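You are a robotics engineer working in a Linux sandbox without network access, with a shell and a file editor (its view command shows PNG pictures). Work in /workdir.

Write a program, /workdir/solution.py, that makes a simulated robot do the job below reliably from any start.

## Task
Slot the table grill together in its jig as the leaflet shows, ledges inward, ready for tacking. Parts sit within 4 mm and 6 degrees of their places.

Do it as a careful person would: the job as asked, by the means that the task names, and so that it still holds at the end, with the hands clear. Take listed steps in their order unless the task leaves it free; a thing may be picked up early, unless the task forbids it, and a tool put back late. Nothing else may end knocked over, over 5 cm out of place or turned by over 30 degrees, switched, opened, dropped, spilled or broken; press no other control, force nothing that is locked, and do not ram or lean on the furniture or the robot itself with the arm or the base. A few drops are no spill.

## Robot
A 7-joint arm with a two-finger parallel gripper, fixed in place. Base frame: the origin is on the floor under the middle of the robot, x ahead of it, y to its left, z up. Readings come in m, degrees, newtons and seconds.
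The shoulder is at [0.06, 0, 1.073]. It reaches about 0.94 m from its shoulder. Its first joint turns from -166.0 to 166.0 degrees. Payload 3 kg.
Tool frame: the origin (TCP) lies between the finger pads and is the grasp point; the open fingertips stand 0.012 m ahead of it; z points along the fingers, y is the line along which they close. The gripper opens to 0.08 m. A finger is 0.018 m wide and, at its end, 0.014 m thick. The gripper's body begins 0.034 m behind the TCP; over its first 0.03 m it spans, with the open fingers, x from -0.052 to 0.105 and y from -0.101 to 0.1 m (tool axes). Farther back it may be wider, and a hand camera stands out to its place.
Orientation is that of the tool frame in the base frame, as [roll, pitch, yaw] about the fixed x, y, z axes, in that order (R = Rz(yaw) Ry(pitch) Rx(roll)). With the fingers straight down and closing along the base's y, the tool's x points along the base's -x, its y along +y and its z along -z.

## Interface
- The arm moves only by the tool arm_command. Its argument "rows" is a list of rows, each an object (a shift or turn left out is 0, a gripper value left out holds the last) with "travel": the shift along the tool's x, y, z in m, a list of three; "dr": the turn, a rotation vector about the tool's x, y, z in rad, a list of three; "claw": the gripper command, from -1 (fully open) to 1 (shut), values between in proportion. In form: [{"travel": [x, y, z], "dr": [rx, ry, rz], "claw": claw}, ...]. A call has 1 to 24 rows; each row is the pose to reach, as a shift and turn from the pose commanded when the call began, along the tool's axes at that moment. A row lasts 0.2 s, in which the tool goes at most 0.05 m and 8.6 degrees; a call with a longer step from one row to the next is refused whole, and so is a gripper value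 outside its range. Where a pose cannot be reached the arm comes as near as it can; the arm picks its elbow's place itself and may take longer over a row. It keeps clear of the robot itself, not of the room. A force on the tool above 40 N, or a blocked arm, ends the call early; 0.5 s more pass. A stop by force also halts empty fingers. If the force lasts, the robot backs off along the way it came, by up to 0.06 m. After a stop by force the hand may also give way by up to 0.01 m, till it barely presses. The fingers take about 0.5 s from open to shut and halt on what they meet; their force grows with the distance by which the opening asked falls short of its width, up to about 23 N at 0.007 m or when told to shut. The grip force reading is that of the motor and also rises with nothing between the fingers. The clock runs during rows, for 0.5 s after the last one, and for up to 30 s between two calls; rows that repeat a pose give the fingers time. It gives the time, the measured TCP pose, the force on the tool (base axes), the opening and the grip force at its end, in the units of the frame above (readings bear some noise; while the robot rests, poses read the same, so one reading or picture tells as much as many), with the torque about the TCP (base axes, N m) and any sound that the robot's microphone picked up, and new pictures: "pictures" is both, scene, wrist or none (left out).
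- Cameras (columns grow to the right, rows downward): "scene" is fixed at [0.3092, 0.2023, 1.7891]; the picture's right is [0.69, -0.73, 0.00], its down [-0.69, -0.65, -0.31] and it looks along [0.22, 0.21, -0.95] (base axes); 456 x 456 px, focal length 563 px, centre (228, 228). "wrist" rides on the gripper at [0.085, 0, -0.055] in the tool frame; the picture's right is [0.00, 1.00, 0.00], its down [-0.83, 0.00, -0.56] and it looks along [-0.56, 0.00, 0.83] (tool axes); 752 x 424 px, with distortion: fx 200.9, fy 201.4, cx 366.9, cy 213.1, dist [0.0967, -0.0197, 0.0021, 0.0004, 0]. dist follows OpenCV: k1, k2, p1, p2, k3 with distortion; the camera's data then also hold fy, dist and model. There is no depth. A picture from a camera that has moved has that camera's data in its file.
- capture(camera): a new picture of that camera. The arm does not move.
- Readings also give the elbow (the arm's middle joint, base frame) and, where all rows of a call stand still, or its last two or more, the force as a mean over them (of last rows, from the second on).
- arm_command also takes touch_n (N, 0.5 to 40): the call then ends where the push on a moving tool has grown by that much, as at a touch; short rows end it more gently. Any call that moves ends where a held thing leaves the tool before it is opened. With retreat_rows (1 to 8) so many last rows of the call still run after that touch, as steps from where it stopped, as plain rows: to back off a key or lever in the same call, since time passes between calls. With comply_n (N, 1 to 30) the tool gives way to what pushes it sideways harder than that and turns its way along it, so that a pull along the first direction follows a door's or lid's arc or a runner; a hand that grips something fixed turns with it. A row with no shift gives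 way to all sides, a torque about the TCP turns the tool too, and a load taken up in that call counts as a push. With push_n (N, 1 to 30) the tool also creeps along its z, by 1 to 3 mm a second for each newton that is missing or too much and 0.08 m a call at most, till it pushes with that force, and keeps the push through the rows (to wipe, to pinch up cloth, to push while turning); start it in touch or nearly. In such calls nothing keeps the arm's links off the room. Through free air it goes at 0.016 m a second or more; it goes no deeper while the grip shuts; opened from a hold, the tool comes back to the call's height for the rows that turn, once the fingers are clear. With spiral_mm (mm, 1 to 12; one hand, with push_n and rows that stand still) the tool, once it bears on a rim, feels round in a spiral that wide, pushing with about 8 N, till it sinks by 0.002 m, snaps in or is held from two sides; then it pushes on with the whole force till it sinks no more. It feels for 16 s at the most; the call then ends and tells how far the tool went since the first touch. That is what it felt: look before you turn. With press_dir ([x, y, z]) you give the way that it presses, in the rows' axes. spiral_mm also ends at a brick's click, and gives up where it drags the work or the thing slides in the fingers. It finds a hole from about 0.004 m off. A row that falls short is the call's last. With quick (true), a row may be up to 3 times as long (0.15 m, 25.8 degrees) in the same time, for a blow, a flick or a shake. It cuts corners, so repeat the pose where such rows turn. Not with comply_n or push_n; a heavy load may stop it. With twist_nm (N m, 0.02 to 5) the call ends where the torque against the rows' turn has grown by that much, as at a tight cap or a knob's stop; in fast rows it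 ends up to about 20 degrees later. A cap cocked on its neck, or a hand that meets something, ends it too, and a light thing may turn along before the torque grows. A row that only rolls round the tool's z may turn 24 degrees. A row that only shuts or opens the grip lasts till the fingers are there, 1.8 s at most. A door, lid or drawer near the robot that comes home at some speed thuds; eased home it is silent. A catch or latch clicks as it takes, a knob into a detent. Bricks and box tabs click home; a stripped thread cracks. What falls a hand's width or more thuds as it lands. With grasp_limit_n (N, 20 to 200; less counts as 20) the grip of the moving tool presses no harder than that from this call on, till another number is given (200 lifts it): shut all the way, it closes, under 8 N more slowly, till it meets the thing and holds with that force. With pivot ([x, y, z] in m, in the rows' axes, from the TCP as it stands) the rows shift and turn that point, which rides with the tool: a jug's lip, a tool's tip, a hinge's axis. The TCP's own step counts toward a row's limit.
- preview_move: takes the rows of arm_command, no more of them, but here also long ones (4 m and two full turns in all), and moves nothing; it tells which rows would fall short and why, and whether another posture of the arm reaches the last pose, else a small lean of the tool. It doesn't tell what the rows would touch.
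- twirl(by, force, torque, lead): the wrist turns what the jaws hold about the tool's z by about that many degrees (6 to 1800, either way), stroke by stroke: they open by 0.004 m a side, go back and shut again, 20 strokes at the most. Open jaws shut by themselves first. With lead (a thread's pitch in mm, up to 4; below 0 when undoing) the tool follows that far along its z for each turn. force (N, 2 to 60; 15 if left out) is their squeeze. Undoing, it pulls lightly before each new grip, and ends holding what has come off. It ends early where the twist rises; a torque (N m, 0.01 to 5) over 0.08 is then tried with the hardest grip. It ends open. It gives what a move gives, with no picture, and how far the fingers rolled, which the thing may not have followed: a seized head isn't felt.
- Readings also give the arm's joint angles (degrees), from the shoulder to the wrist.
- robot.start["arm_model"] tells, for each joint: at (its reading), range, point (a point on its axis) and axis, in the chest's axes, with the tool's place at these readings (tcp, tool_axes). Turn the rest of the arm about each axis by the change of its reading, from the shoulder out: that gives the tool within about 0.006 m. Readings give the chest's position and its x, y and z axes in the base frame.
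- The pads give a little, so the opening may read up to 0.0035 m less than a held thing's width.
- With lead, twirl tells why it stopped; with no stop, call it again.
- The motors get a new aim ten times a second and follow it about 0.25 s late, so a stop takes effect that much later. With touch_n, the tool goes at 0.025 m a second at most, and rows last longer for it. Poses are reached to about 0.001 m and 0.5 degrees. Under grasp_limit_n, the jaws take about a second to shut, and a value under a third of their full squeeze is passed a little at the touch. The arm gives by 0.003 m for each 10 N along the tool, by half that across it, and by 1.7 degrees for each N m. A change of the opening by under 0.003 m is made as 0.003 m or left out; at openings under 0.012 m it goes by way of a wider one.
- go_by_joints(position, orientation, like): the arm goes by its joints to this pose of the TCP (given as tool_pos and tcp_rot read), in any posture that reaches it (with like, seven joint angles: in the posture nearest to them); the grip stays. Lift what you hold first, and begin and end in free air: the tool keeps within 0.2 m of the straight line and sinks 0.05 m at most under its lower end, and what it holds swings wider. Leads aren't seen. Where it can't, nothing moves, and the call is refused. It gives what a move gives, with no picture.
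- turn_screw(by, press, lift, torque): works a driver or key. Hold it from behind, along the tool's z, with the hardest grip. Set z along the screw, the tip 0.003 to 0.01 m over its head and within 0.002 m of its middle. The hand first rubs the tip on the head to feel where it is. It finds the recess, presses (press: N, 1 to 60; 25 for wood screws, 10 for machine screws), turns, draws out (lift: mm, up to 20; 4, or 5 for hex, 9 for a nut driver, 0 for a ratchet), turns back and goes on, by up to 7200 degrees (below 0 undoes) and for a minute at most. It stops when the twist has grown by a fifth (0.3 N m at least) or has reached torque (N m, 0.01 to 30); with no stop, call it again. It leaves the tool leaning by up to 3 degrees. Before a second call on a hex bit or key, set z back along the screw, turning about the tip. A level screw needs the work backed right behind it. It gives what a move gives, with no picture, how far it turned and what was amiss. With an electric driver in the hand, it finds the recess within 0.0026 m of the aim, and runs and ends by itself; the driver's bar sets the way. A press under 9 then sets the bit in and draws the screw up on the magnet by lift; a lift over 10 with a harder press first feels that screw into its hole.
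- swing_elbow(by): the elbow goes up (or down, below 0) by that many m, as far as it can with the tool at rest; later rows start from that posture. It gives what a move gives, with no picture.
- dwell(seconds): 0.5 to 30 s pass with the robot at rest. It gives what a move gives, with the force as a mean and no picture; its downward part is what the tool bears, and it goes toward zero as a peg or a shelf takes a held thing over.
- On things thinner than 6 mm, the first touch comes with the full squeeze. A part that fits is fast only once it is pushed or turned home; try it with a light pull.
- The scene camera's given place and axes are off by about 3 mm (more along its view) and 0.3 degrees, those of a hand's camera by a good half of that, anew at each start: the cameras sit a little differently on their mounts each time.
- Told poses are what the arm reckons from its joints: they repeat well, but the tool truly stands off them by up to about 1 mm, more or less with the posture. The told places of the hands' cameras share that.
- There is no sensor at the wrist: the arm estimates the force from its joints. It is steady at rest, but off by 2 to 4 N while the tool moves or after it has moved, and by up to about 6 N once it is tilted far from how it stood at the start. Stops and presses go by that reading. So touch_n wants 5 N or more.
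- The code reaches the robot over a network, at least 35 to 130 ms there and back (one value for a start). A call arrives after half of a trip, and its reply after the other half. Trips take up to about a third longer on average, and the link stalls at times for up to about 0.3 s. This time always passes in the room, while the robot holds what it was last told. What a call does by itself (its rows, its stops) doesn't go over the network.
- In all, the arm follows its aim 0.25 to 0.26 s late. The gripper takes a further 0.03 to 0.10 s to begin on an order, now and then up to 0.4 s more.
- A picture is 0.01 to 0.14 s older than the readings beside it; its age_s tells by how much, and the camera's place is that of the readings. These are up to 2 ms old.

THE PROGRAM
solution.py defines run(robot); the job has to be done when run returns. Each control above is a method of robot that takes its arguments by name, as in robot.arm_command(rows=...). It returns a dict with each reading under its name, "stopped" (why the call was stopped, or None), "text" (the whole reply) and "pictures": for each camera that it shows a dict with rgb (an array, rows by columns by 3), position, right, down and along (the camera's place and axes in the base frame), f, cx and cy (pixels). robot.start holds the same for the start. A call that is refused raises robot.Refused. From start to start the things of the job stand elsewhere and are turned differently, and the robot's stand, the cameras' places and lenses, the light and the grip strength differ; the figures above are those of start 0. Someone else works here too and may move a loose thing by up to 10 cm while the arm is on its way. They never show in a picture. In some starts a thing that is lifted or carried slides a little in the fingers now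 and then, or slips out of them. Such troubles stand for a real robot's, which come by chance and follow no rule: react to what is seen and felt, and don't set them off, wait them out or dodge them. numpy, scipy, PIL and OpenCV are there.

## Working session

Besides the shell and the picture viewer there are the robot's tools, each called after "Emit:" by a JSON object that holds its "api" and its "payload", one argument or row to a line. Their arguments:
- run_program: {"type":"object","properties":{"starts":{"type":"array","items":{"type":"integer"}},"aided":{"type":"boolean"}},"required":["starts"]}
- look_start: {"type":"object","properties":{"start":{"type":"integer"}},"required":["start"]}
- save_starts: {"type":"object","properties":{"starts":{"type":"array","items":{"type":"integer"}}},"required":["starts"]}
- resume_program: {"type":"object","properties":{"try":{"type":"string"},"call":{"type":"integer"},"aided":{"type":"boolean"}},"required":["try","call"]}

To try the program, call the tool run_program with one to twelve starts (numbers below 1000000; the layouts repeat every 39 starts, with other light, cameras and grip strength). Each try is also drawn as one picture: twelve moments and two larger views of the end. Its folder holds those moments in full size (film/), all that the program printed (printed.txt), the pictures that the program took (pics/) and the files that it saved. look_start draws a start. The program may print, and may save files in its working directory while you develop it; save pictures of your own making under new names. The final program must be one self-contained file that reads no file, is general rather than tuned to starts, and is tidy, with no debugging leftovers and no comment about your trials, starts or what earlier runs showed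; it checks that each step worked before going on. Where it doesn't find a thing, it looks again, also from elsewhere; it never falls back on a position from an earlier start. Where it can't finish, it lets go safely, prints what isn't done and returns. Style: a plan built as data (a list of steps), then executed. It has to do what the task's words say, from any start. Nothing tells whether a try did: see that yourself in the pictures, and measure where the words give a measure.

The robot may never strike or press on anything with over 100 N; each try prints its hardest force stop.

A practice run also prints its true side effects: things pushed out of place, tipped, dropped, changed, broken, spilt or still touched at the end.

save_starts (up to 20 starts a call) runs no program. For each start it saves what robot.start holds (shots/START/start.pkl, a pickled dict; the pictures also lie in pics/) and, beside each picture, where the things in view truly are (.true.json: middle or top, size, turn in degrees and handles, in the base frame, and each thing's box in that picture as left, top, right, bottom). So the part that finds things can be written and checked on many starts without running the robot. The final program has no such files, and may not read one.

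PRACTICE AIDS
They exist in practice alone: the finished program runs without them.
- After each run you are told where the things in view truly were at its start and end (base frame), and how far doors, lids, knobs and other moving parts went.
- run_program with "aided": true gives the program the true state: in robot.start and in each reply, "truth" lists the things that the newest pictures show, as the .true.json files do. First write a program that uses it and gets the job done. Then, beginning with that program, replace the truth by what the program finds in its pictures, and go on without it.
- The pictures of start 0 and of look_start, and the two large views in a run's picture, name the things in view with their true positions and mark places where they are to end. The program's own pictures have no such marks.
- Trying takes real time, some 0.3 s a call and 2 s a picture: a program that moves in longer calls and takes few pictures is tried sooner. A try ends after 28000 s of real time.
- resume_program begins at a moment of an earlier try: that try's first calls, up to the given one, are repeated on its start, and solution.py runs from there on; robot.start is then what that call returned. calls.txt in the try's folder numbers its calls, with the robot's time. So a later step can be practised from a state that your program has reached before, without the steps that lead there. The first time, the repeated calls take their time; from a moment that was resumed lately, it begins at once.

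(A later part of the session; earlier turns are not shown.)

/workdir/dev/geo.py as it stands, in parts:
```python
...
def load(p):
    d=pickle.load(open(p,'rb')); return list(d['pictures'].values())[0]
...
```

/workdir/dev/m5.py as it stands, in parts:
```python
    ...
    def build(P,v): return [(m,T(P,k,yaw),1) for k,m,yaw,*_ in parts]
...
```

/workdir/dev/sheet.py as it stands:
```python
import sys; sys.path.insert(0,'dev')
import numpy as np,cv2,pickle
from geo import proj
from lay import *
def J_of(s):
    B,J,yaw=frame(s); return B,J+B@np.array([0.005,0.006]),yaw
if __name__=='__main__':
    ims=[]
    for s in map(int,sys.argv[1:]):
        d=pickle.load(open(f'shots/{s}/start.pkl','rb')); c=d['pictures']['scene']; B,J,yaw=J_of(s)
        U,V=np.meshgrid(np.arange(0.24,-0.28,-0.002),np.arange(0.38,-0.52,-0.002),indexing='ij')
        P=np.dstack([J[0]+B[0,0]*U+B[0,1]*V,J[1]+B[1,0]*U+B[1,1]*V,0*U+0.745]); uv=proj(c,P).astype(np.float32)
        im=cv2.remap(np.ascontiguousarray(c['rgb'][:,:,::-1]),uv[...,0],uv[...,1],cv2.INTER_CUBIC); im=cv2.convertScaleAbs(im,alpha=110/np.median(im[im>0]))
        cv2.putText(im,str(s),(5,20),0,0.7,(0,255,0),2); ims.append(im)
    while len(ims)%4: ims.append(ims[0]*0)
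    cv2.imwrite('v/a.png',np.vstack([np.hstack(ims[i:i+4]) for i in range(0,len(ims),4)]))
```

View /workdir/v/a.png

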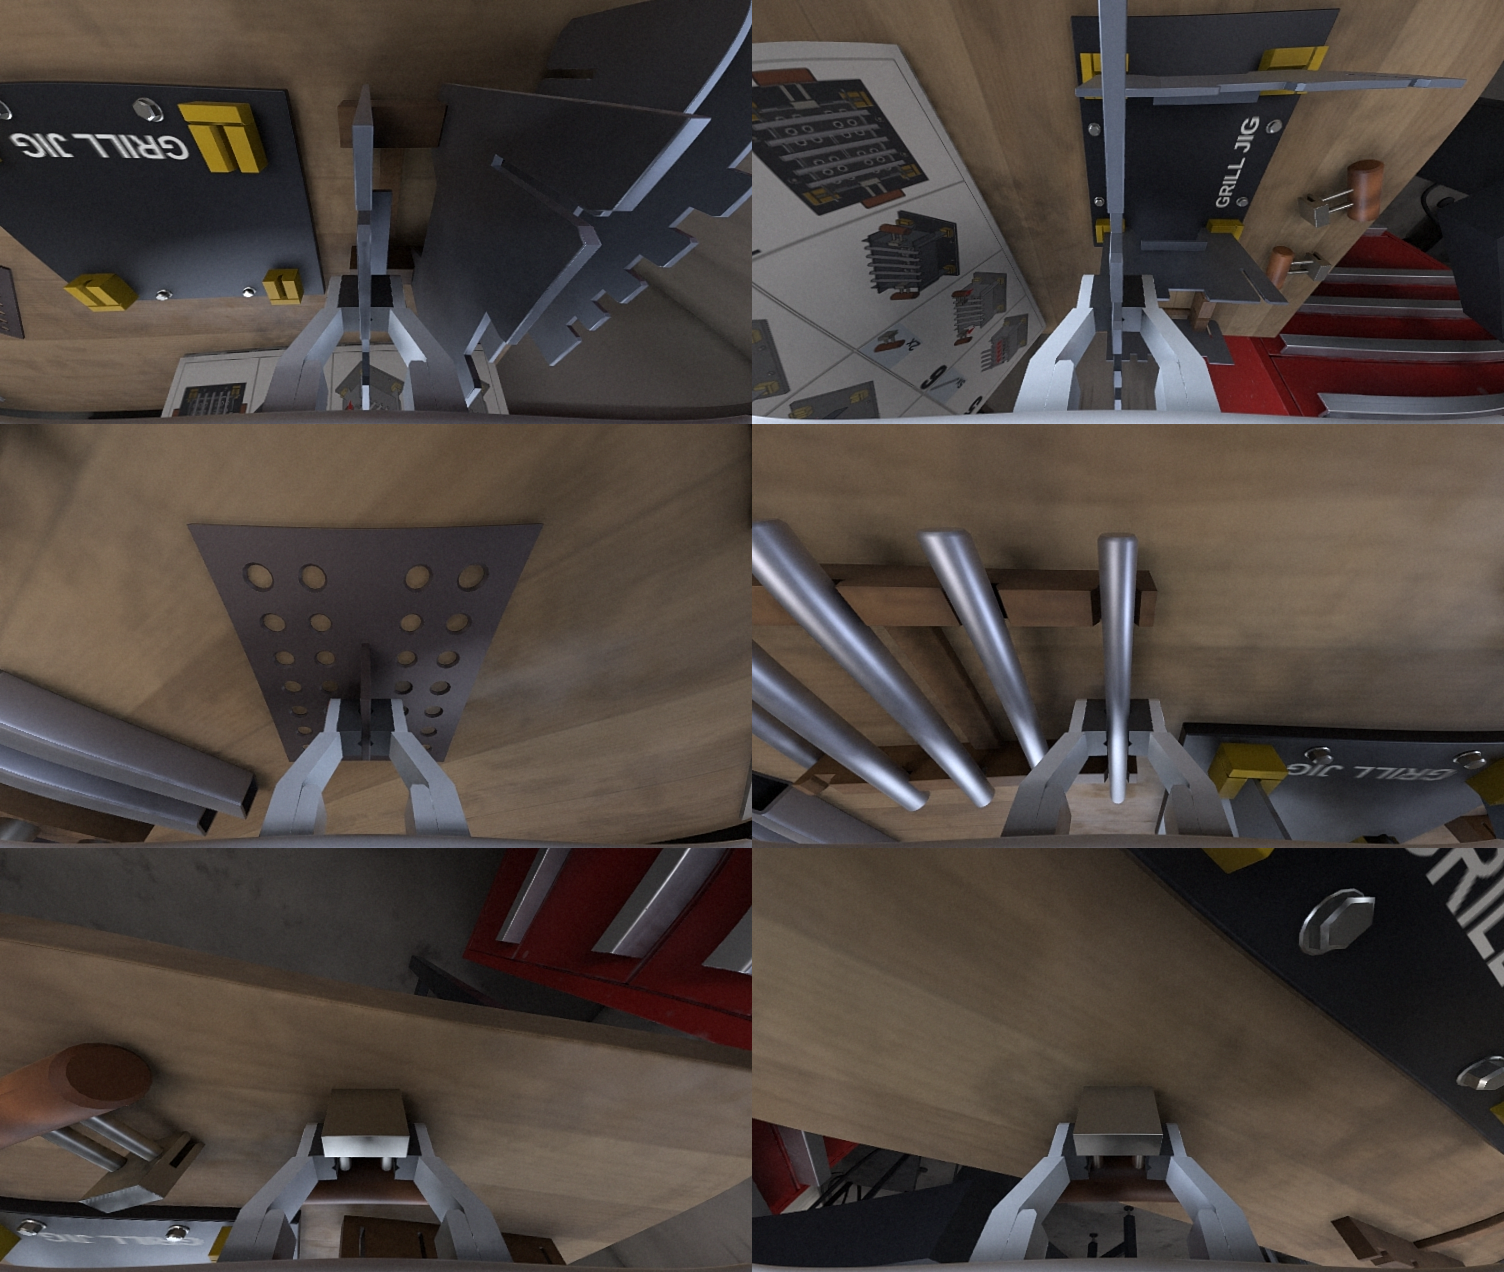

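```bash
cd /workdir; df -h . | tail -1; du -sh runs shots pics; ls runs/008_start0 | head -20; ls runs/008_start0/pics | head -4; mkdir -p src
cat > src/10_geometry.py <<'E'
"""Slot a table grill together in its jig.

Lengths are in mm, angles in degrees, poses are 4 x 4 matrices. The bench frame has its origin on
the bench under the middle of the jig, x away from the robot, y to the left and z up.
"""
import itertools
from dataclasses import dataclass
from functools import cached_property

import cv2
import numpy as np
from numpy.linalg import inv, norm
from scipy.spatial import cKDTree
from scipy.spatial.transform import Rotation


class Trouble(Exception):
    """A step did not go as planned."""


# ---------------------------------------------------------------- geometry

def placed(at, axes):
    T = np.eye(4)
    T[:3, :3], T[:3, 3] = axes, at
    return T


def pose(at=(0, 0, 0), yaw=0, pitch=0, roll=0):
    return placed(at, Rotation.from_euler('ZYX', [yaw, pitch, roll], degrees=True).as_matrix())


def nudge(step):
    """The pose for a shift and a rotation vector."""
    return placed(step[:3], Rotation.from_rotvec(np.radians(step[3:])).as_matrix())


def offset(A, B):
    """Shift and rotation vector from A to B, in the axes of A."""
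    T = inv(A) @ B
    return np.r_[T[:3, 3], np.degrees(Rotation.from_matrix(T[:3, :3]).as_rotvec())]


def apply(T, points):
    return np.asarray(points, float) @ T[:3, :3].T + T[:3, 3]


def shifted(T, x=0, y=0, z=0):
    return pose((x, y, z)) @ T


def heading(v):
    return np.degrees(np.arctan2(v[1], v[0]))


def unit(v):
    return v / np.maximum(norm(v, axis=-1, keepdims=True), 1e-12)


def span(half, step):
    count = int(round(half / step))
    return np.arange(-count, count + 1) * step


def lattice(x=(0,), y=(0,), z=(0,), rx=(0,), ry=(0,), rz=(0,)):
    return np.array(list(itertools.product(x, y, z, rx, ry, rz)), float)


DOWN = np.diag([-1., 1., -1., 1.])


def hand(at, yaw=0, pitch=0, roll=0):
    """A tool pose with the fingers down, leant about the tool's own axes."""
    return pose(at, yaw) @ DOWN @ pose(pitch=pitch, roll=roll)


def triangulate(polygon):
    def area(a, b, c):
        (ax, ay), (bx, by), (cx, cy) = polygon[a], polygon[b], polygon[c]
        return (bx - ax) * (cy - ay) - (by - ay) * (cx - ax)

    left, triangles = list(range(len(polygon))), []
    while len(left) > 2:
        for a, b, c in zip(left[-1:] + left, left, left[1:] + left[:1]):
            if area(a, b, c) > 0 and all(min(area(a, b, m), area(b, c, m), area(c, a, m)) < 0
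                                         for m in left if m not in (a, b, c)):
                break
        triangles.append([a, b, c])
        left.remove(b)
    return triangles


class Shape:
    """A solid of prisms and cylinders: edges to match in pictures, faces that hide and collide."""

    def __init__(self):
        self.edges, self.faces, self.cylinders = [], [], []

    def prism(self, polygon, plane, limits, sharp=True):
        polygon = np.array(polygon, float)
        if cv2.contourArea(polygon.astype(np.float32), True) < 0:
            polygon = polygon[::-1]
        low, high = (np.insert(polygon, ('yz', 'xz', 'xy').index(plane), v, 1) for v in limits)
        for i in range(len(polygon)):
            self.faces += [(low[i - 1], low[i], high[i]), (low[i - 1], high[i], high[i - 1])]
            if sharp:
                self.edges += [(low[i - 1], low[i]), (high[i - 1], high[i]), (low[i], high[i])]
        for corners in triangulate(polygon):
            self.faces += [low[corners], high[corners]]
        return self

    def box(self, x, y, z, sharp=True):
        return self.prism([(x[0], y[0]), (x[1], y[0]), (x[1], y[1]), (x[0], y[1])], 'xy', z, sharp)

    def ring(self, centre, radius, plane, level):
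        turn = np.linspace(0, 2 * np.pi, 13)
        circle = centre + 1.02 * radius * np.c_[np.cos(turn), np.sin(turn)]
        points = np.insert(circle, ('yz', 'xz', 'xy').index(plane), level, 1)
        self.edges += list(zip(points[:-1], points[1:]))
        return self

    def cylinder(self, centre, radius, plane, limits):
        turn = np.arange(12) * np.pi / 6
        self.prism(centre + 0.97 * radius * np.c_[np.cos(turn), np.sin(turn)], plane, limits, False)
        ends = [np.insert(np.array(centre, float), ('yz', 'xz', 'xy').index(plane), v) for v in limits]
        self.cylinders.append((*ends, radius))
        return self

    def lines(self, eye):
        """The edges, with the cylinders' outlines as they are seen from the eye."""
        lines = list(self.edges)
        for a, b, radius in self.cylinders:
            axis = unit(b - a)
            away = eye - a - (eye - a) @ axis * axis
            cos = min(radius / norm(away), 1)
            for side in (1, -1):
                out = radius * (cos * unit(away) + side * np.sqrt(1 - cos ** 2) * np.cross(axis, unit(away)))
                lines.append((a + out, b + out))
        return np.array(lines)

    @cached_property
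    def mesh(self):
        return np.array(self.faces)

    @cached_property
    def cloud(self):
        """Points spread over the surface, at most a few mm apart."""
        points = []
        for face in self.mesh:
            count = int(norm(face - np.roll(face, 1, 0), axis=1).max() / 2.5) + 2
            a, b = np.triu_indices(count)
            points.append(np.c_[a, b - a, count - 1 - b] / (count - 1) @ face)
        points = np.vstack(points)
        points = points[np.argsort(-norm(points - points.mean(0), axis=1))]
        return points[np.unique(np.round(points / 2.5), axis=0, return_index=True)[1]]


@dataclass(eq=False)
class Thing:
    shape: Shape
    pose: np.ndarray
    score: float = 0.

    @property
    def at(self):
        return self.pose[:3, 3]

    @property
    def mesh(self):
        return apply(self.pose, self.shape.mesh)

    @property
    def cloud(self):
        return apply(self.pose, self.shape.cloud)


# ---------------------------------------------------------------- the drawings

def mirrored(half):
    return half + [(-x, z) for x, z in half[::-1]]


def draw_jig():
    shape = Shape().box((-95, 95), (-115, 115), (0, 8))
    for x, y in itertools.product((1, -1), (80, -80)):
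        for side in (1, -1):
            jaw = [(14, 8), (1.75, 8), (1.75, 19), (3.75, 22), (14, 22)]
            shape.prism([(y + side * a, z) for a, z in jaw], 'yz', (x * 52.4, x * 78.4))
        stop = [(87.9, 8), (78.4, 8), (78.4, 19), (80.4, 22), (87.9, 22)]
        shape.prism([(x * a, z) for a, z in stop], 'xz', (y - 14, y + 14))
    return shape


def draw_end_plate():
    half = [(30, 28), (46, 0), (75.5, 0), (78, 2.5), (78, 105), (63.8, 105), (61.8, 102), (61.8, 70),
            (58.2, 70), (58.2, 102), (56.2, 105), (17, 105), (15.5, 103.5), (15.5, 95)]
    return Shape().prism(mirrored(half), 'xz', (-1.5, 1.5)).box((-35, 35), (1.5, 13.5), (42, 45))


def draw_side_plate():
    half = [(76.2, 0), (78.2, 3), (78.2, 30), (81.8, 30), (81.8, 3), (83.8, 0), (96, 0), (100, 4), (100, 65)]
    notch = [(6.4, 65), (5.4, 63), (5.4, 56)]
    half += [(at + x, z) for at in (56, 28) for x, z in mirrored(notch)] + notch
    return Shape().prism(mirrored(half), 'xz', (-1.5, 1.5))


def draw_charcoal_plate():
    shape = Shape().box((-76.3, 76.3), (-56.3, 56.3), (0, 3))
    for x, y in itertools.product(span(59.1, 19.7), (-39.6, -19.8, 19.8, 39.6)):
        shape.ring((x, y), 4.2, 'xy', 3)
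    return shape.prism(mirrored([(28, 3), (23, 28)]), 'xz', (-2, 2))


def draw_rod():
    shape = Shape().cylinder((0, 0), 5, 'yz', (-75, 75))
    return shape.ring((0, 0), 4.6, 'yz', -75).ring((0, 0), 4.6, 'yz', 75)


def draw_handle():
    shape = Shape().prism(mirrored([(1.75, 14), (1.75, 2), (3.25, 0), (6, 0), (6, 24)]), 'xz', (-15, 15))
    shape.cylinder((44, 11), 11, 'xz', (-35, 35))
    for side in (1, -1):
        shape.cylinder((side * 10, 12), 2.5, 'yz', (6, 33)).ring((44, 11), 10, 'xz', side * 35)
    return shape


def draw_plate_rack():
    shape = Shape()
    for x, y in itertools.product(((50, 70), (-70, -50)), ((-14, -2), (2, 41), (45, 92), (96, 135), (139, 150))):
        shape.box(x, y, (0, 27))
    return shape


def draw_rod_rack():
    notches = [(at + y, z) for at in span(80, 40) for y, z in ((-6.5, 20), (-6.5, 15), (6.5, 15), (6.5, 20))]
    rail = [(-91.5, 0), (-91.5, 20)] + notches + [(91.5, 20), (91.5, 0)]
    return Shape().prism(rail, 'yz', (49, 61)).prism(rail, 'yz', (-61, -49))


def draw_fingers(gap):
    shape = Shape()
    finger = [(-1, 13), (16, 13), (17, -8), (32, -24), (34, -40), (10, -40), (7, -12), (-1, -12)]
    for side in (1, -1):
        shape.prism([(side * (gap / 2 + y), z) for y, z in finger], 'yz', (-11, 11), False)
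    return shape


JIG, PLATE_RACK, ROD_RACK = draw_jig(), draw_plate_rack(), draw_rod_rack()
END, SIDE, CHARCOAL = draw_end_plate(), draw_side_plate(), draw_charcoal_plate()
ROD, HANDLE = draw_rod(), draw_handle()


E
cat > src/20_views.py <<'E'
# ---------------------------------------------------------------- pictures

MOUNT = pose((85, 0, -55.3), pitch=-34.21) @ pose(yaw=90)
CLEAR_ROWS = 398


def camera_axes(picture):
    return Rotation.from_matrix(np.array([picture[k] for k in ('right', 'down', 'along')]).T).as_matrix()


def hidden(points, eye, mesh):
    """Which points lie behind a face of the mesh."""
    rays, corners = points - eye, mesh - eye
    walls = np.cross(corners, np.roll(corners, -1, 1))
    volume = np.sum(walls[:, 0] * corners[:, 2], 1)
    a, b, c = (rays @ (walls[:, k] * np.sign(volume)[:, None]).T for k in range(3))
    nearer = (a + b + c) * (1 - 0.6 / norm(rays, axis=1))[:, None] > abs(volume) + 1e-9
    return ((a >= 0) & (b >= 0) & (c >= 0) & nearer).any(1)


class View:
    """A picture with its camera's pose, and the fingers that stand in it."""

    def __init__(self, picture, camera, tool=None, gap=80):
        self.rgb, self.camera, self.tool, self.gap = picture['rgb'], camera, tool, gap
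        self.focal = np.array([picture['f'], picture.get('fy', picture['f'])])
        self.centre = np.array([picture['cx'], picture['cy']])
        self.distortion = np.array(picture.get('dist', np.zeros(5)), float)

    @property
    def eye(self):
        return self.camera[:3, 3]

    @cached_property
    def tone(self):
        return 16 * np.sqrt(self.rgb.astype(np.float32) + 8)

    @cached_property
    def fingers(self):
        return draw_fingers(self.gap)

    def project(self, points):
        """Pixels of points, and whether they are in the picture."""
        local = apply(inv(self.camera), points)
        depth = np.maximum(local[..., 2], 0.1)
        x, y = local[..., 0] / depth, local[..., 1] / depth
        k1, k2, p1, p2 = self.distortion[:4]
        r2 = np.minimum(x * x + y * y, 4)
        gain = 1 + k1 * r2 + k2 * r2 * r2
        bent = np.stack([x * gain + 2 * p1 * x * y + p2 * (r2 + 2 * x * x),
                         y * gain + 2 * p2 * x * y + p1 * (r2 + 2 * y * y)], -1)
        pixels = np.clip(bent * self.focal + self.centre, -4000, 4000)
        inside = (depth > 10) & (r2 < 3) & (pixels > 5).all(-1)
        return pixels, inside & (pixels < (self.rgb.shape[1] - 6, CLEAR_ROWS)).all(-1)

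    def ground(self, pixels, height):
        """Where the rays of pixels meet a level plane."""
        matrix = np.array([[self.focal[0], 0, self.centre[0]], [0, self.focal[1], self.centre[1]], [0, 0, 1]])
        flat = cv2.undistortPoints(np.array(pixels, float)[:, None], matrix, self.distortion)[:, 0]
        rays = np.c_[flat, np.ones(len(flat))] @ self.camera[:3, :3].T
        return self.eye + rays * ((height - self.eye[2]) / np.minimum(rays[:, 2:], -1e-3))

    def outline(self, thing, others=(), spacing=4):
        """Points and directions along the edges of a thing that this view shows."""
        lines = apply(thing.pose, thing.shape.lines(apply(inv(thing.pose), self.eye)))
        length = norm(np.diff(self.project(lines)[0], axis=1)[:, 0], axis=1)
        counts = np.where(length > 1.2, np.clip(np.round(length / spacing), 1, 80), 0).astype(int)
        lines = np.repeat(lines, counts, 0)
        along = np.concatenate([(np.arange(n) + 0.5) / max(n, 1) for n in counts])[:, None]
        points = lines[:, 0] + along * (lines[:, 1] - lines[:, 0])
        seen = self.project(points)[1]
        for blocker in (thing, Thing(self.fingers, self.tool), *others):
            seen[seen] = ~hidden(points[seen], self.eye, blocker.mesh)
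        return points[seen], unit(lines[seen, 1] - lines[seen, 0])

    def match(self, points, directions, reach):
        """For edge points: the way to the picture's edge, its weight, and the pixels per mm moved."""
        pixels = self.project(points)[0]
        along = unit(self.project(points + 0.1 * directions)[0] - pixels)
        across = along[:, ::-1] * (-1, 1)
        slope = np.sum((self.project(points[:, None] + 0.01 * np.eye(3))[0] - pixels[:, None])
                       * across[:, None], -1) / 0.01
        steps = span(np.ceil(reach) + 2, 0.5)
        line = pixels[:, None] + steps[:, None] * across[:, None]
        profile = sum(cv2.remap(self.tone, (line + k * along[:, None]).astype(np.float32), None, cv2.INTER_CUBIC)
                      for k in (-1, 0, 1)) / 3
        change = norm(profile[:, 2:] - profile[:, :-2], axis=2) / np.sqrt(3)
        before, here, after = change[:, :-2], change[:, 1:-1], change[:, 2:]
        strength = np.where((here >= before) & (here > after) & (here > 4), here, 0)
        way = steps[2:-2] + 0.25 * (before - after) / np.minimum(before - 2 * here + after, -1e-6) * (strength > 0)
        best = np.argmax(np.minimum(strength, 40) * np.exp(-0.5 * (way / (0.6 * reach)) ** 2), 1)[:, None]
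        way, strength = np.take_along_axis(way, best, 1)[:, 0], np.take_along_axis(strength, best, 1)[:, 0]
        weight = np.minimum(strength / 12, 1) * (abs(way) < reach) / (1 + (way / (0.4 * reach)) ** 2)
        return way, weight, slope

    @cached_property
    def edges(self):
        """For eight directions, how clearly an edge runs that way near each pixel."""
        smooth = cv2.GaussianBlur(self.tone, None, 0.7)
        dx, dy = cv2.Sobel(smooth, -1, 1, 0) / 4, cv2.Sobel(smooth, -1, 0, 1) / 4
        maps = []
        for turn in np.arange(8) * np.pi / 8:
            across = norm(dy * np.cos(turn) - dx * np.sin(turn), axis=2)
            along = norm(dx * np.cos(turn) + dy * np.sin(turn), axis=2)
            clear = np.clip((across - 1.5 * along - 3) / 25, 0, 1).astype(np.float32)
            maps.append(cv2.GaussianBlur(clear, None, 1.1).astype(np.float16))
        return np.array(maps)


def screw(points, slope, T):
    """Pixels per mm and per degree that the frame T moves, carrying the points."""
    return np.c_[slope @ T[:3, :3], np.radians(np.cross(points - T[:3, 3], slope) @ T[:3, :3])]


def refine(views, thing, spread, others=(), reaches=(4, 3, 2, 1.5)):
    """Fit a thing's edges to the views; spread says how far each of its six freedoms may be off."""
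    stiffness = 1 / np.square(spread, dtype=float)
    T, weights = thing.pose, []
    for reach in reaches:
        normal, pull, weights = np.diag(stiffness), -stiffness * offset(thing.pose, T), [np.zeros(10)]
        for view in views:
            points, directions = view.outline(Thing(thing.shape, T), others)
            if len(points):
                way, weight, slope = view.match(points, directions, reach)
                rows = screw(points, slope, T)
                normal, pull = normal + rows.T @ (rows * weight[:, None]), pull + rows.T @ (weight * way)
                weights.append(weight)
        T = T @ nudge(np.linalg.solve(normal, pull))
    return Thing(thing.shape, T, np.concatenate(weights).mean())


def search(views, thing, steps, others=(), keep=3):
    """The few distinct steps from a thing's pose that lay its edges best on those of the views."""
    turns = Rotation.from_rotvec(np.radians(steps[:, 3:])).as_matrix().transpose(0, 2, 1)
    total = np.zeros(len(steps))
    for view in views:
        points, directions = view.outline(thing, others)
        some = np.random.default_rng(0).permutation(len(points))[:160]
        local = apply(inv(thing.pose), np.stack([points[some], points[some] + 0.1 * directions[some]]))
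        for part in np.array_split(np.arange(len(steps)), len(steps) // 1000 + 1):
            pixels, inside = view.project(apply(thing.pose, local[:, None] @ turns[part] + steps[part, None, :3]))
            run = pixels[1] - pixels[0]
            way = np.round(np.arctan2(run[..., 1], run[..., 0]) * 8 / np.pi).astype(int) % 8
            at = np.round(pixels[0]).astype(int) * inside[0, ..., None]
            total[part] += np.sum(view.edges[way, at[..., 1], at[..., 0]] * inside[0], 1, dtype=float)
    grain = np.array([np.diff(np.unique(axis)).max(initial=0) for axis in steps.T])
    best = []
    for _ in range(keep):
        step = steps[np.argmax(total)]
        best.append(Thing(thing.shape, thing.pose @ nudge(step)))
        total[(abs(steps - step) <= 1.5 * grain).all(1)] = -1
    return best


def best_fit(views, guesses, spread, others=(), **options):
    return max((refine(views, guess, spread, others, **options) for guess in guesses), key=lambda t: t.score)


def calibrate(views, jig):
    """The jig's pose and the hand camera's pose on the tool that agree with all views."""
    stiffness = 1 / np.square(np.r_[50, 50, 20, 0.02, 0.02, 10, 3, 3, 3, 0.3, 0.3, 0.3, [0.35] * 3 * len(views)])
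    state = np.zeros(len(stiffness))
    for reach in (7, 6, 5, 4, 3, 2, 1.5, 1.5):
        normal, pull, scores = np.diag(stiffness), -stiffness * state, []
        T = jig @ nudge(state[:6])
        for i, view in enumerate(views):
            own = slice(12 + 3 * i, 15 + 3 * i)
            view.camera = shifted(view.tool, *state[own]) @ MOUNT @ nudge(state[6:12])
            points, directions = view.outline(Thing(JIG, T))
            if not len(points):
                raise Trouble('the jig is not in view')
            way, weight, slope = view.match(points, directions, reach)
            rows = np.zeros((len(way), len(state)))
            rows[:, :6], rows[:, 6:12] = screw(points, slope, T), -screw(points, slope, view.camera)
            rows[:, own] = -slope
            normal, pull = normal + rows.T @ (rows * weight[:, None]), pull + rows.T @ (weight * way)
            scores.append(weight.mean())
        state += np.linalg.solve(normal, pull)
    return Thing(JIG, jig @ nudge(state[:6]), np.median(scores)), MOUNT @ nudge(state[6:12])


E
cat > src/40_arm.py <<'E'
# ---------------------------------------------------------------- the arm

SHOULDER = np.array([60., 0, 1073])


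class Slipped(Trouble):
    """The held part has left the fingers."""


def lean_and_yaw(T):
    """A base frame tool pose as its lean from the vertical and its yaw within the last joint's range."""
    axis = np.cross([0, 0, -1.], T[:3, 2])
    lean = unit(axis) * np.arctan2(norm(axis), -T[2, 2])
    upright = Rotation.from_rotvec(-lean).as_matrix() @ (T @ DOWN)[:3, :3]
    bearing = heading(T[:3, 3] - SHOULDER)
    return lean, bearing + (heading(upright[:, 0]) - bearing + 135) % 360 - 135


class Arm:
    """The robot, moved and read in the frame of the bench."""

    def __init__(self, robot):
        self.robot, self.reading = robot, robot.start
        self.frame, self.mount = np.eye(4), MOUNT
        self.aim, self.holding = self.told, False

    @property
    def told(self):
        return pose(np.array(self.reading['tool_pos']) * 1000, *self.reading['tcp_rot'][::-1])

    @property
    def tool(self):
        return inv(self.frame) @ self.told

    @property
    def commanded(self):
        return inv(self.frame) @ self.aim

    @property
    def gap(self):
        return self.reading['finger_gap'] * 1000

    def reaches(self, T):
        """Whether the wrist can stand where this tool pose needs it."""
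        T = self.frame @ T
        flange = T[:3, 3] - 207 * T[:3, 2] - SHOULDER
        wrist = flange - 88 * unit(flange - flange @ T[:3, 2] * T[:3, 2])
        roll = lean_and_yaw(T)[1] - heading(flange)
        return 222 < norm(wrist) < 706 and -112 < roll < 202

    def command(self, rows, **options):
        try:
            self.reading = self.robot.arm_command(rows=rows, **options)
        except self.robot.Refused as refusal:
            raise Trouble(f'a move was refused: {refusal}')

    def check_hold(self):
        if self.holding and self.gap < 1.5:
            self.holding = False
            raise Slipped('the part slipped out of the fingers')

    def move(self, T, step=40, touch=None, gap=None):
        """Go straight to T; with touch (N), stop where the hand meets something and tell whether it did."""
        goal = self.frame @ T
        start = self.aim
        (lean, yaw), (end_lean, end_yaw) = lean_and_yaw(start), lean_and_yaw(goal)
        way = goal[:3, 3] - start[:3, 3]
        count = int(max(norm(way) / step, (abs(end_yaw - yaw) + np.degrees(norm(end_lean - lean))) / 7.5)) + 1
        shares = np.cumsum(np.r_[0.4, np.ones(count), 0.4] if count > 2 else np.ones(count))
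        path = [nudge(np.r_[start[:3, 3] + k * way, np.degrees(lean + k * (end_lean - lean))])
                @ hand((0, 0, 0), yaw + k * (end_yaw - yaw)) for k in shares / shares[-1]]
        for first in range(0, len(path), 24):
            steps = [offset(self.aim, stop) for stop in path[first:first + 24]]
            grip = {} if gap is None else {'claw': 1 - gap / 40}
            rows = [{'travel': (s[:3] / 1000).tolist(), 'dr': np.radians(s[3:]).tolist(), **grip} for s in steps]
            self.command(rows, **({'touch_n': touch} if touch else {}))
            self.aim = self.aim @ nudge(steps[-1])
            stopped = self.reading['stopped']
            short = norm(offset(self.aim, self.told)[:3]) > 5
            if stopped or short:
                self.aim = self.told
            self.check_hold()
            if touch and (stopped or short):
                return True
            if stopped or short:
                raise Trouble(f'the arm fell short of its goal ({stopped or "out of reach"})')
        return False

    def grip(self, gap):
        self.command([{'claw': 1 - gap / 40}] * 2)

    def look(self):
        """A picture of the hand camera, with the arm at rest."""
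        self.command([{}], pictures='wrist')
        self.check_hold()
        picture = self.reading['pictures']['wrist']
        tool = inv(self.frame) @ placed(self.told[:3, 3], camera_axes(picture) @ MOUNT[:3, :3].T)
        return View(picture, tool @ self.mount, tool, self.gap)

    def overview(self):
        picture = self.robot.capture(camera='scene')['pictures']['scene']
        return View(picture, inv(self.frame) @ placed(np.array(picture['position']) * 1000, camera_axes(picture)))


E
cat > src/30_find.py <<'E'
# ---------------------------------------------------------------- finding things

BENCH_HEIGHT = 740


def guess_jig(view):
    """The jig's rough pose in the base frame from its four yellow blocks, or None."""
    red, green, blue = cv2.GaussianBlur(view.rgb.astype(np.float32), None, 0.8).transpose(2, 0, 1) + 4
    yellow = (green > 1.9 * blue) & (green > 0.6 * red) & (green < 1.1 * red) & (green > 25)
    rows, columns = np.nonzero(yellow)
    if len(rows) < 50:
        return None
    points = view.ground(np.c_[columns, rows], BENCH_HEIGHT + 18)[:, :2]
    cells = np.round(points[norm(points, axis=1) < 1000] / 3).astype(int) + 340
    plan = np.zeros((680, 680), np.uint8)
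    plan[cells[:, 1], cells[:, 0]] = 1
    plan = cv2.morphologyEx(plan, cv2.MORPH_CLOSE, np.ones((5, 5)))
    stats, middles = cv2.connectedComponentsWithStats(plan)[2:]
    blocks = (middles[(stats[:, 4] > 35) & (stats[:, 4] < 300)] - 340) * 3
    corners = np.array(list(itertools.product((70, -70), (80, -80))), float)
    best, least = None, 30
    for a, b in itertools.permutations(blocks, 2):
        T = pose(np.r_[(a + b) / 2, BENCH_HEIGHT], heading(a - b) - heading(corners[0]))
        misses = norm(apply(T, np.c_[corners, np.zeros(4)])[:, None, :2] - blocks, axis=2).min(1)
        if misses.sum() < least and T[:2, 0] @ T[:2, 3] > 0:
            best, least = T, misses.sum()
    return best


E
cat > src/60_job.py <<'E'
# ---------------------------------------------------------------- the job

TRAVEL = 215
JIG_VIEWS = [(0, 0, 200), (-90, 28, 170), (-90, 0, 150), (0, 0, 150), (90, 0, 150), (90, 28, 170), (180, 0, 150)]
BENCH_VIEWS = [(30, -290), (-140, -330), (-150, -90), (-150, 160), (-10, 200), (60, -130), (60, 60)]


class Job:
    def __init__(self, robot):
        self.arm = Arm(robot)

    def spot_jig(self):
        """Look for the jig with both cameras, turning the arm aside between looks."""
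        arm = self.arm
        for bearing in (None, 70, -30, 20, -80, 120):
            if bearing is not None:
                arm.move(pose(SHOULDER * (1, 1, 0), bearing) @ hand((400, 0, BENCH_HEIGHT + 350)))
            for look in (arm.overview, arm.look):
                guess = guess_jig(look())
                if guess is not None:
                    return guess
        raise Trouble('the jig was not found')

    def measure_jig(self):
        """Set the bench frame on the jig and calibrate the hand camera by it."""
        arm = self.arm
        arm.frame = np.eye(4)
        arm.frame = self.spot_jig()
        arm.move(hand((-60, 0, 300)), gap=80)
        views = []
        for yaw, pitch, height in JIG_VIEWS:
            if arm.reaches(hand((0, 0, height), yaw, pitch)):
                arm.move(hand((0, 0, height), yaw, pitch))
                views.append(arm.look())
        steps = lattice(span(16, 2), span(16, 2), rz=span(6, 1.5))
        jig, arm.mount = calibrate(views, search(views, Thing(JIG, np.eye(4)), steps)[0].pose)
        if jig.score < 0.3:
            raise Trouble('the jig could not be measured')
        arm.frame = arm.frame @ jig.pose
        for view in views:
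            view.camera, view.tool = inv(jig.pose) @ view.camera, inv(jig.pose) @ view.tool
        self.views = views
        return jig

    def scan(self):
        views = []
        for x, y in BENCH_VIEWS:
            poses = [hand((x - back, y, TRAVEL - 25), 0, pitch) for back in (0, 30, 60, 90) for pitch in (10, 0, -10)]
            for T in filter(self.arm.reaches, poses):
                self.arm.move(T)
                views.append(self.arm.look())
                break
        return views


E
cat > dev/build.sh <<'E'
#!/bin/bash
# build.sh [tail.py]: solution.py from src parts (+ optional development tail)
cd /workdir; cat src/*.py > dev/prog.py
cat dev/prog.py $1 > solution.py
python -m py_compile solution.py && wc -l solution.py
E
chmod +x dev/build.sh
cat > dev/t_survey.py <<'E'
import pickle,time
def pack(v):
    return dict(png=cv2.imencode('.png',v.rgb)[1],camera=v.camera,tool=v.tool,gap=v.gap,pic=dict(f=v.focal[0],fy=v.focal[1],cx=v.centre[0],cy=v.centre[1],dist=v.distortion))
def run(robot):
    np.set_printoptions(suppress=True,precision=2,linewidth=170)
    truth={}
    old=Arm.look
    def look(s):
        v=old(s)
        for t in s.reading.get('truth',[]): truth[(t['name'],tuple(t.get('centre',())))]=t
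        return v
    Arm.look=look
    job=Job(robot); jig=job.measure_jig(); arm=job.arm
    print('jig',round(jig.score,2),offset(np.eye(4),jig.pose),offset(np.eye(4),arm.frame),'eye',offset(MOUNT,arm.mount),len(job.views))
    views=job.views+job.scan()
    print(len(views),arm.reading['t'],arm.reading['joint angles'])
    pickle.dump(dict(views=[pack(v) for v in views],frame=arm.frame,mount=arm.mount,truth=list(truth.values())),open('survey.pkl','wb'))
E
dev/build.sh dev/t_survey.py
cat > /tmp/a.py <<'E'
import sys; sys.path.insert(0,'dev')
from prog import *
import pickle
from sheet import J_of
np.set_printoptions(suppress=True,precision=2,linewidth=170)
print(MOUNT)
for s in range(39):
    d=pickle.load(open(f'shots/{s}/start.pkl','rb')); B,J,yaw=J_of(s); T=pose(np.r_[J*1000,740],yaw); out=[]
    for c in ('scene','wrist'):
        p=d['pictures'][c]; g=guess_jig(View(p,placed(np.array(p['position'])*1000,camera_axes(p))))
        out.append(None if g is None else offset(T,g)[[0,1,5]].round().tolist())
    print(s,out,end='; ')
E
python /tmp/a.py
```

```text
/dev/vda        252G  1.7G   80G   3% /
148M	runs
89M	shots
4.0K	pics
calls.txt
char_a.pkl
char_b.pkl
char_c.pkl
end1_a.pkl
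end1_b.pkl
end1_c.pkl
end2_a.pkl
end2_b.pkl
end2_c.pkl
film
film.png
final.pkl
h1_a.pkl
h1_b.pkl
h1_c.pkl
h2_a.pkl
h2_b.pkl
h2_c.pkl
pics
000_scene.json
000_scene.png
000_wrist.json
000_wrist.png
638 solution.py
[[  0.    -0.83  -0.56  85.  ]
 [  1.     0.     0.     0.  ]
 [  0.    -0.56   0.83 -55.3 ]
 [  0.     0.     0.     1.  ]]
0 [[0.0, 0.0, 0.0], [-2.0, 1.0, -0.0]]; 1 [[-1.0, 9.0, -0.0], [-1.0, 1.0, -0.0]]; 2 [None, [1.0, -2.0, -0.0]]; 3 [[-1.0, -3.0, -0.0], [-6.0, -3.0, 1.0]]; 4 [[6.0, 5.0, -0.0], None]; 5 [[-2.0, 1.0, 0.0], [-3.0, 3.0, 0.0]]; 6 [[-1.0, 7.0, -1.0], [-6.0, -0.0, -1.0]]; 7 [None, [1.0, -1.0, 0.0]]; 8 [[-4.0, 2.0, -0.0], None]; 9 [[-3.0, 1.0, -0.0], [-5.0, 3.0, 0.0]]; 10 [[-1.0, -1.0, -0.0], [-5.0, -2.0, 0.0]]; 11 [[6.0, 1.0, -0.0], [-2.0, -1.0, -0.0]]; 12 [[-0.0, -4.0, 0.0], [0.0, 2.0, -1.0]]; 13 [[7.0, 1.0, 0.0], None]; 14 [[5.0, -2.0, -0.0], [1.0, 0.0, 0.0]]; 15 [[-7.0, 2.0, -0.0], None]; 16 [[1.0, -14.0, -2.0], [-2.0, -2.0, -0.0]]; 17 [[-2.0, 6.0, 0.0], [-0.0, 2.0, -0.0]]; 18 [[2.0, -7.0, 0.0], [-3.0, -1.0, -0.0]]; 19 [[-2.0, 3.0, -0.0], [-4.0, 2.0, 0.0]]; 20 [[-2.0, -0.0, -0.0], [-3.0, 2.0, -0.0]]; 21 [[4.0, -7.0, -0.0], None]; 22 [None, [-4.0, -2.0, -0.0]]; 23 [None, [-3.0, -4.0, -0.0]]; 24 [[3.0, 1.0, -0.0], None]; 25 [[2.0, 6.0, -0.0], None]; 26 [[1.0, -5.0, -0.0], [-0.0, 0.0, -0.0]]; 27 [[3.0, 0.0, -0.0], [-10.0, -2.0, 3.0]]; 28 [[-1.0, 3.0, -0.0], [-4.0, 1.0, -0.0]]; 29 [[-2.0, -1.0, -0.0], None]; 30 [[1.0, -8.0, -0.0], [-2.0, 5.0, 0.0]]; 31 [None, [0.0, 1.0, 0.0]]; 32 [[-1.0, 4.0, -0.0], None]; 33 [[-7.0, 2.0, -0.0], [-5.0, -2.0, -1.0]]; 34 [[3.0, 3.0, 1.0], [-4.0, 1.0, -0.0]]; 35 [[-5.0, 3.0, 0.0], [2.0, -4.0, -1.0]]; 36 [[0.0, 0.0, -0.0], None]; 37 [[-5.0, 8.0, 0.0], [-3.0, 2.0, -0.0]]; 38 [[-7.0, -1.0, -0.0], [-7.0, -3.0, -0.0]]; 
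```

Emit:
{"api": "run_program", "payload": {
  "starts": [0,7,24,35],
  "aided": true
}}

```text
start 0: the program ran to its end; ended at 61 s after 31 calls; force stops 0; side effects: none; picture: runs/009_start0/film.png
truly, at the start (base frame, m): end plate middle [0.358, 0.568, 0.798], turned 45.0 degrees; side plate middle [0.296, 0.631, 0.778], turned 45.0 degrees; grill handle middle [0.287, 0.408, 0.752], turned 55.0 degrees; end plate middle [0.388, 0.538, 0.798], turned 45.0 degrees; side plate middle [0.326, 0.6, 0.778], turned 45.0 degrees; grill handle middle [0.364, 0.333, 0.752], turned -104.0 degrees; charcoal plate middle [0.758, 0.31, 0.754], turned 8.0 degrees; grill rod middle [0.541, 0.237, 0.76], turned 45.0 degrees; grill rod middle [0.569, 0.209, 0.76], turned 45.0 degrees; grill rod middle [0.528, 0.421, 0.753], turned 153.0 degrees; grill rod middle [0.609, 0.509, 0.751], turned 177.0 degrees; grill rod middle [0.661, 0.105, 0.745], turned -135.0 degrees; short mitred tube middle [0.698, 0.059, 0.75], turned 45.0 degrees
truly, at the end (base frame, m): end plate middle [0.358, 0.568, 0.798], turned 45.0 degrees; side plate middle [0.296, 0.631, 0.778], turned 45.0 degrees; grill handle middle [0.287, 0.408, 0.752], turned 55.0 degrees; end plate middle [0.388, 0.538, 0.798], turned 45.0 degrees; side plate middle [0.326, 0.6, 0.778], turned 45.0 degrees; charcoal plate middle [0.758, 0.31, 0.754], turned 8.0 degrees; grill rod middle [0.541, 0.237, 0.76], turned 45.0 degrees; grill rod middle [0.569, 0.209, 0.76], turned 45.0 degrees; grill rod middle [0.528, 0.421, 0.753], turned 153.0 degrees; grill rod middle [0.609, 0.509, 0.751], turned 177.0 degrees; grill rod middle [0.661, 0.105, 0.745], turned -135.0 degrees; leaflet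 middle [0.654, 0.739, 0.873], turned -41.0 degrees
jig 0.79 [ 0.19 -0.94 -0.37 -0.01  0.   -0.07] [520.24 434.81 739.63  -0.01  -0.    45.04] eye [ 0.92 -1.61  4.15 -0.14 -0.01  0.02] 7
14 60.3 [34.7, 41.8, 18.7, 78.2, -12.0, 72.1, 9.6]

start 7: the program ran to its end; ended at 62 s after 32 calls; force stops 0; side effects: none; picture: runs/009_start7/film.png
truly, at the start (base frame, m): end plate middle [0.322, 0.604, 0.798], turned 45.0 degrees; side plate middle [0.26, 0.666, 0.778], turned 45.0 degrees; grill handle middle [0.288, 0.427, 0.752], turned 135.0 degrees; end plate middle [0.353, 0.573, 0.798], turned 45.0 degrees; side plate middle [0.291, 0.636, 0.778], turned 45.0 degrees; grill handle middle [0.441, 0.279, 0.752], turned -170.0 degrees; charcoal plate middle [0.684, 0.349, 0.754], turned 45.0 degrees; grill rod middle [0.75, 0.229, 0.745], turned -146.0 degrees; grill rod middle [0.6, 0.153, 0.748], turned 117.0 degrees; grill rod middle [0.592, 0.436, 0.753], turned 15.0 degrees; grill rod middle [0.497, 0.473, 0.753], turned 55.0 degrees; grill rod middle [0.704, 0.11, 0.745], turned -135.0 degrees; short mitred tube middle [0.663, 0.094, 0.75], turned 45.0 degrees; leaflet middle [0.725, 0.644, 0.873], turned -52.0 degrees; long mitred tube middle [0.786, 0.218, 0.75], turned 45.0 degrees
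truly, at the end (base frame, m): end plate middle [0.322, 0.604, 0.798], turned 45.0 degrees; side plate middle [0.26, 0.666, 0.778], turned 45.0 degrees; grill handle middle [0.288, 0.427, 0.752], turned 135.0 degrees; end plate middle [0.353, 0.573, 0.798], turned 45.0 degrees; side plate middle [0.291, 0.636, 0.778], turned 45.0 degrees; grill handle middle [0.441, 0.279, 0.752], turned -170.0 degrees; charcoal plate middle [0.684, 0.349, 0.754], turned 45.0 degrees; grill rod middle [0.75, 0.229, 0.745], turned -146.0 degrees; grill rod middle [0.6, 0.153, 0.748], turned 117.0 degrees; grill rod middle [0.592, 0.436, 0.753], turned 15.0 degrees; grill rod middle [0.497, 0.473, 0.753], turned 55.0 degrees; grill rod middle [0.704, 0.11, 0.745], turned -135.0 degrees; leaflet middle [0.725, 0.644, 0.873], turned -52.0 degrees
jig 0.8 [-0.55  0.61 -0.15 -0.01 -0.01 -0.1 ] [484.6  470.35 739.85  -0.01  -0.01  45.12] eye [-1.37 -1.36  0.08 -0.    0.08 -0.03] 7
14 61.7 [44.8, 41.7, 10.5, 76.7, -6.0, 72.2, 10.4]

start 24: the program ran to its end; ended at 59 s after 31 calls; force stops 0; side effects: none; picture: runs/009_start24/film.png
truly, at the start (base frame, m): end plate middle [0.252, 0.604, 0.798], turned 45.0 degrees; side plate middle [0.19, 0.666, 0.778], turned 45.0 degrees; grill handle middle [0.227, 0.427, 0.752], turned 115.0 degrees; end plate middle [0.282, 0.573, 0.798], turned 45.0 degrees; side plate middle [0.22, 0.636, 0.778], turned 45.0 degrees; grill handle middle [0.312, 0.331, 0.752], turned -115.0 degrees; charcoal plate middle [0.636, 0.305, 0.754], turned 135.0 degrees; grill rod middle [0.606, 0.078, 0.745], turned 47.0 degrees; grill rod middle [0.389, 0.185, 0.745], turned -45.0 degrees; grill rod middle [0.47, 0.43, 0.753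], turned -18.0 degrees; grill rod middle [0.52, 0.187, 0.76], turned 45.0 degrees; grill rod middle [0.548, 0.159, 0.76], turned 45.0 degrees
truly, at the end (base frame, m): end plate middle [0.252, 0.604, 0.798], turned 45.0 degrees; side plate middle [0.19, 0.666, 0.778], turned 45.0 degrees; grill handle middle [0.227, 0.427, 0.752], turned 115.0 degrees; end plate middle [0.282, 0.573, 0.798], turned 45.0 degrees; side plate middle [0.22, 0.636, 0.778], turned 45.0 degrees; grill handle middle [0.312, 0.331, 0.752], turned -115.0 degrees; charcoal plate middle [0.636, 0.305, 0.754], turned 135.0 degrees; grill rod middle [0.606, 0.078, 0.745], turned 47.0 degrees; grill rod middle [0.389, 0.185, 0.745], turned -45.0 degrees; grill rod middle [0.47, 0.43, 0.753], turned -18.0 degrees; grill rod middle [0.52, 0.187, 0.76], turned 45.0 degrees; grill rod middle [0.548, 0.159, 0.76], turned 45.0 degrees; leaflet middle [0.579, 0.639, 0.873], turned -49.0 degrees
jig 0.71 [-2.78 -0.82 -0.58 -0.01  0.    0.5 ] [413.73 470.36 739.42  -0.01  -0.    45.13] eye [-0.8  -0.99 -1.29 -0.34 -0.03 -0.15] 7
14 58.6 [63.5, 33.2, -7.9, 90.8, 7.0, 66.2, 8.0]

start 35: the program ran to its end; ended at 59 s after 31 calls; force stops 0; side effects: none; picture: runs/009_start35/film.png
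truly, at the start (base frame, m): end plate middle [0.287, 0.568, 0.798], turned 45.0 degrees; side plate middle [0.225, 0.631, 0.778], turned 45.0 degrees; grill handle middle [0.214, 0.44, 0.752], turned 16.0 degrees; end plate middle [0.318, 0.538, 0.798], turned 45.0 degrees; side plate middle [0.255, 0.6, 0.778], turned 45.0 degrees; grill handle middle [0.295, 0.33, 0.752], turned -74.0 degrees; charcoal plate middle [0.627, 0.297, 0.754], turned -35.0 degrees; grill rod middle [0.36, 0.546, 0.745], turned -144.0 degrees; grill rod middle [0.443, 0.117, 0.745], turned 137.0 degrees; grill rod middle [0.416, 0.232, 0.745], turned -140.0 degrees; grill rod middle [0.491, 0.436, 0.753], turned -56.0 degrees; grill rod middle [0.723, 0.209, 0.745], turned 40.0 degrees; short mitred tube middle [0.627, 0.059, 0.75], turned 45.0 degrees; short mitred tube middle [0.664, 0.022, 0.75], turned 45.0 degrees; locating peg middle [0.686, -0.042, 0.772], turned -45.0 degrees; locating peg middle [0.72, -0.008, 0.772], turned -45.0 degrees
truly, at the end (base frame, m): end plate middle [0.287, 0.568, 0.798], turned 45.0 degrees; side plate middle [0.225, 0.631, 0.778], turned 45.0 degrees; grill handle middle [0.214, 0.44, 0.752], turned 16.0 degrees; end plate middle [0.318, 0.538, 0.798], turned 45.0 degrees; side plate middle [0.255, 0.6, 0.778], turned 45.0 degrees; grill handle middle [0.295, 0.33, 0.752], turned -74.0 degrees; charcoal plate middle [0.627, 0.297, 0.754], turned -35.0 degrees; grill rod middle [0.36, 0.546, 0.745], turned -144.0 degrees; grill rod middle [0.443, 0.117, 0.745], turned 137.0 degrees; grill rod middle [0.416, 0.232, 0.745], turned -140.0 degrees; grill rod middle [0.491, 0.436, 0.753], turned -56.0 degrees; grill rod middle [0.723, 0.209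, 0.745], turned 40.0 degrees; leaflet middle [0.676, 0.654, 0.873], turned -40.0 degrees
jig 0.55 [ 4.95 -2.32 -2.8  -0.01  0.    0.01] [449.25 435.47 737.2   -0.01   0.    44.98] eye [ 1.14 -4.51 -0.31 -0.18  0.02 -0.16] 7
14 59.4 [37.7, 33.2, 18.3, 92.7, -9.3, 65.8, 13.5]
```

```bash
cd /workdir; ls runs
```

```text
002_start1
004_start0
005_start0
006_start0
007_start0
008_start0
009_start0
009_start24
009_start35
009_start7
```

```bash
cd /workdir; cat > dev/d.py <<'E'
import sys,pickle,glob,time,os; sys.path.insert(0,'/workdir/dev')
from prog import *
import prog
np.set_printoptions(suppress=True,precision=2,linewidth=190)
def unpack(d):
    return View(dict(d['pic'],rgb=cv2.imdecode(d['png'],1)),d['camera'],d['tool'],d['gap'])
def survey(s):
    d=pickle.load(open(sorted(glob.glob(f'/workdir/runs/*_start{s}/survey.pkl'))[-1],'rb')); d['views']=[unpack(v) for v in d['views']]; return d
def overlay(view,things,others=(),K=2,crop=True,size=(900,600),gain=1.3):
    im=cv2.convertScaleAbs(cv2.resize(view.rgb[:,:,::-1],None,fx=K,fy=K,interpolation=cv2.INTER_CUBIC),alpha=gain); all_=[]
    for t in things:
        X,D=view.outline(t,[o for o in others if o is not t])
        if not len(X): continue
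        w=view.match(X,D,1.5)[1]; uv=view.project(X)[0]; all_.append(uv)
        for q,ww in zip(uv,w): cv2.circle(im,tuple(np.round((q+0.5)*K-0.5).astype(int).tolist()),max(1,K//2),(0,255,0) if ww>0.3 else (0,0,255),-1)
    if crop and all_:
        uv=np.vstack(all_); lo=np.maximum(uv.min(0)-15,0).astype(int)*K; hi=(uv.max(0)+15).astype(int)*K; im=im[lo[1]:hi[1],lo[0]:hi[0]]
    return fitin(im,size)
def fitin(im,size):
    k=min(size[0]/im.shape[1],size[1]/im.shape[0]); im=cv2.resize(im,None,fx=k,fy=k,interpolation=cv2.INTER_AREA); c=np.zeros((size[1],size[0],3),np.uint8); c[:im.shape[0],:im.shape[1]]=im[:size[1],:size[0]]; return c
def show(ims,n=2,name='a'):
    ims=list(ims)
    while len(ims)%n: ims.append(0*ims[0])
    cv2.imwrite(f'/workdir/v/{name}.png',np.vstack([np.hstack(ims[i:i+n]) for i in range(0,len(ims),n)]))
E
cat > /tmp/a.py <<'E'
import sys; sys.path.insert(0,'dev')
from d import *
d=survey(35); V=d['views'][:7]
show([overlay(v,[Thing(JIG,np.eye(4))],K=4,size=(600,450)) for v in V[1:]],3)
for s in (35,24,0,7):
  d=survey(s); V=d['views'][:7]; T=np.eye(4)
  for z in (0,3,-3):
    t=time.time(); j,m=calibrate(V,pose((0,0,z))); print(s,z,j.score,offset(np.eye(4),d['frame']@j.pose),offset(MOUNT,m),time.time()-t)
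E
python /tmp/a.py
```

```text
35 0 0.5467891671455749 [449.12 435.19 738.01  -0.01  -0.    45.  ] [ 1.1  -4.65 -1.31 -0.24  0.04 -0.19] 0.4625072479248047
35 3 0.5474722628126182 [449.12 435.17 738.06  -0.01  -0.    45.  ] [ 1.09 -4.65 -1.36 -0.24  0.04 -0.19] 0.44116783142089844
35 -3 0.5479380810472475 [449.06 435.27 737.75  -0.01  -0.    44.99] [ 1.12 -4.67 -1.03 -0.24  0.03 -0.18] 0.43448328971862793
24 0 0.7122517679343493 [413.73 470.36 739.42  -0.02  -0.    45.13] [-0.8  -0.99 -1.29 -0.34 -0.03 -0.16] 0.46443939208984375
24 3 0.712255077270663 [413.73 470.36 739.42  -0.02  -0.    45.13] [-0.8  -0.99 -1.29 -0.34 -0.03 -0.15] 0.45214247703552246
24 -3 0.7121955870307868 [413.73 470.36 739.41  -0.02  -0.    45.13] [-0.8  -0.99 -1.28 -0.34 -0.03 -0.15] 0.4396190643310547
0 0 0.7900168830291354 [520.24 434.81 739.63  -0.02  -0.    45.04] [ 0.92 -1.61  4.15 -0.14 -0.01  0.02] 0.47429370880126953
0 3 0.7899602672187603 [520.24 434.81 739.63  -0.02  -0.    45.04] [ 0.92 -1.6   4.15 -0.14 -0.01  0.02] 0.4456040859222412
0 -3 0.789933113687096 [520.24 434.81 739.63  -0.02  -0.    45.04] [ 0.91 -1.61  4.16 -0.14 -0.    0.02] 0.44366455078125
7 0 0.8054085406423923 [484.6  470.35 739.85  -0.01  -0.02  45.12] [-1.37 -1.36  0.08 -0.    0.08 -0.04] 0.45728564262390137
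7 3 0.8048878065436205 [484.6  470.35 739.86  -0.01  -0.02  45.12] [-1.37 -1.36  0.07 -0.    0.08 -0.04] 0.4418458938598633
7 -3 0.8053606872575539 [484.6  470.35 739.85  -0.01  -0.02  45.12] [-1.37 -1.36  0.08 -0.    0.08 -0.04] 0.44053030014038086
```

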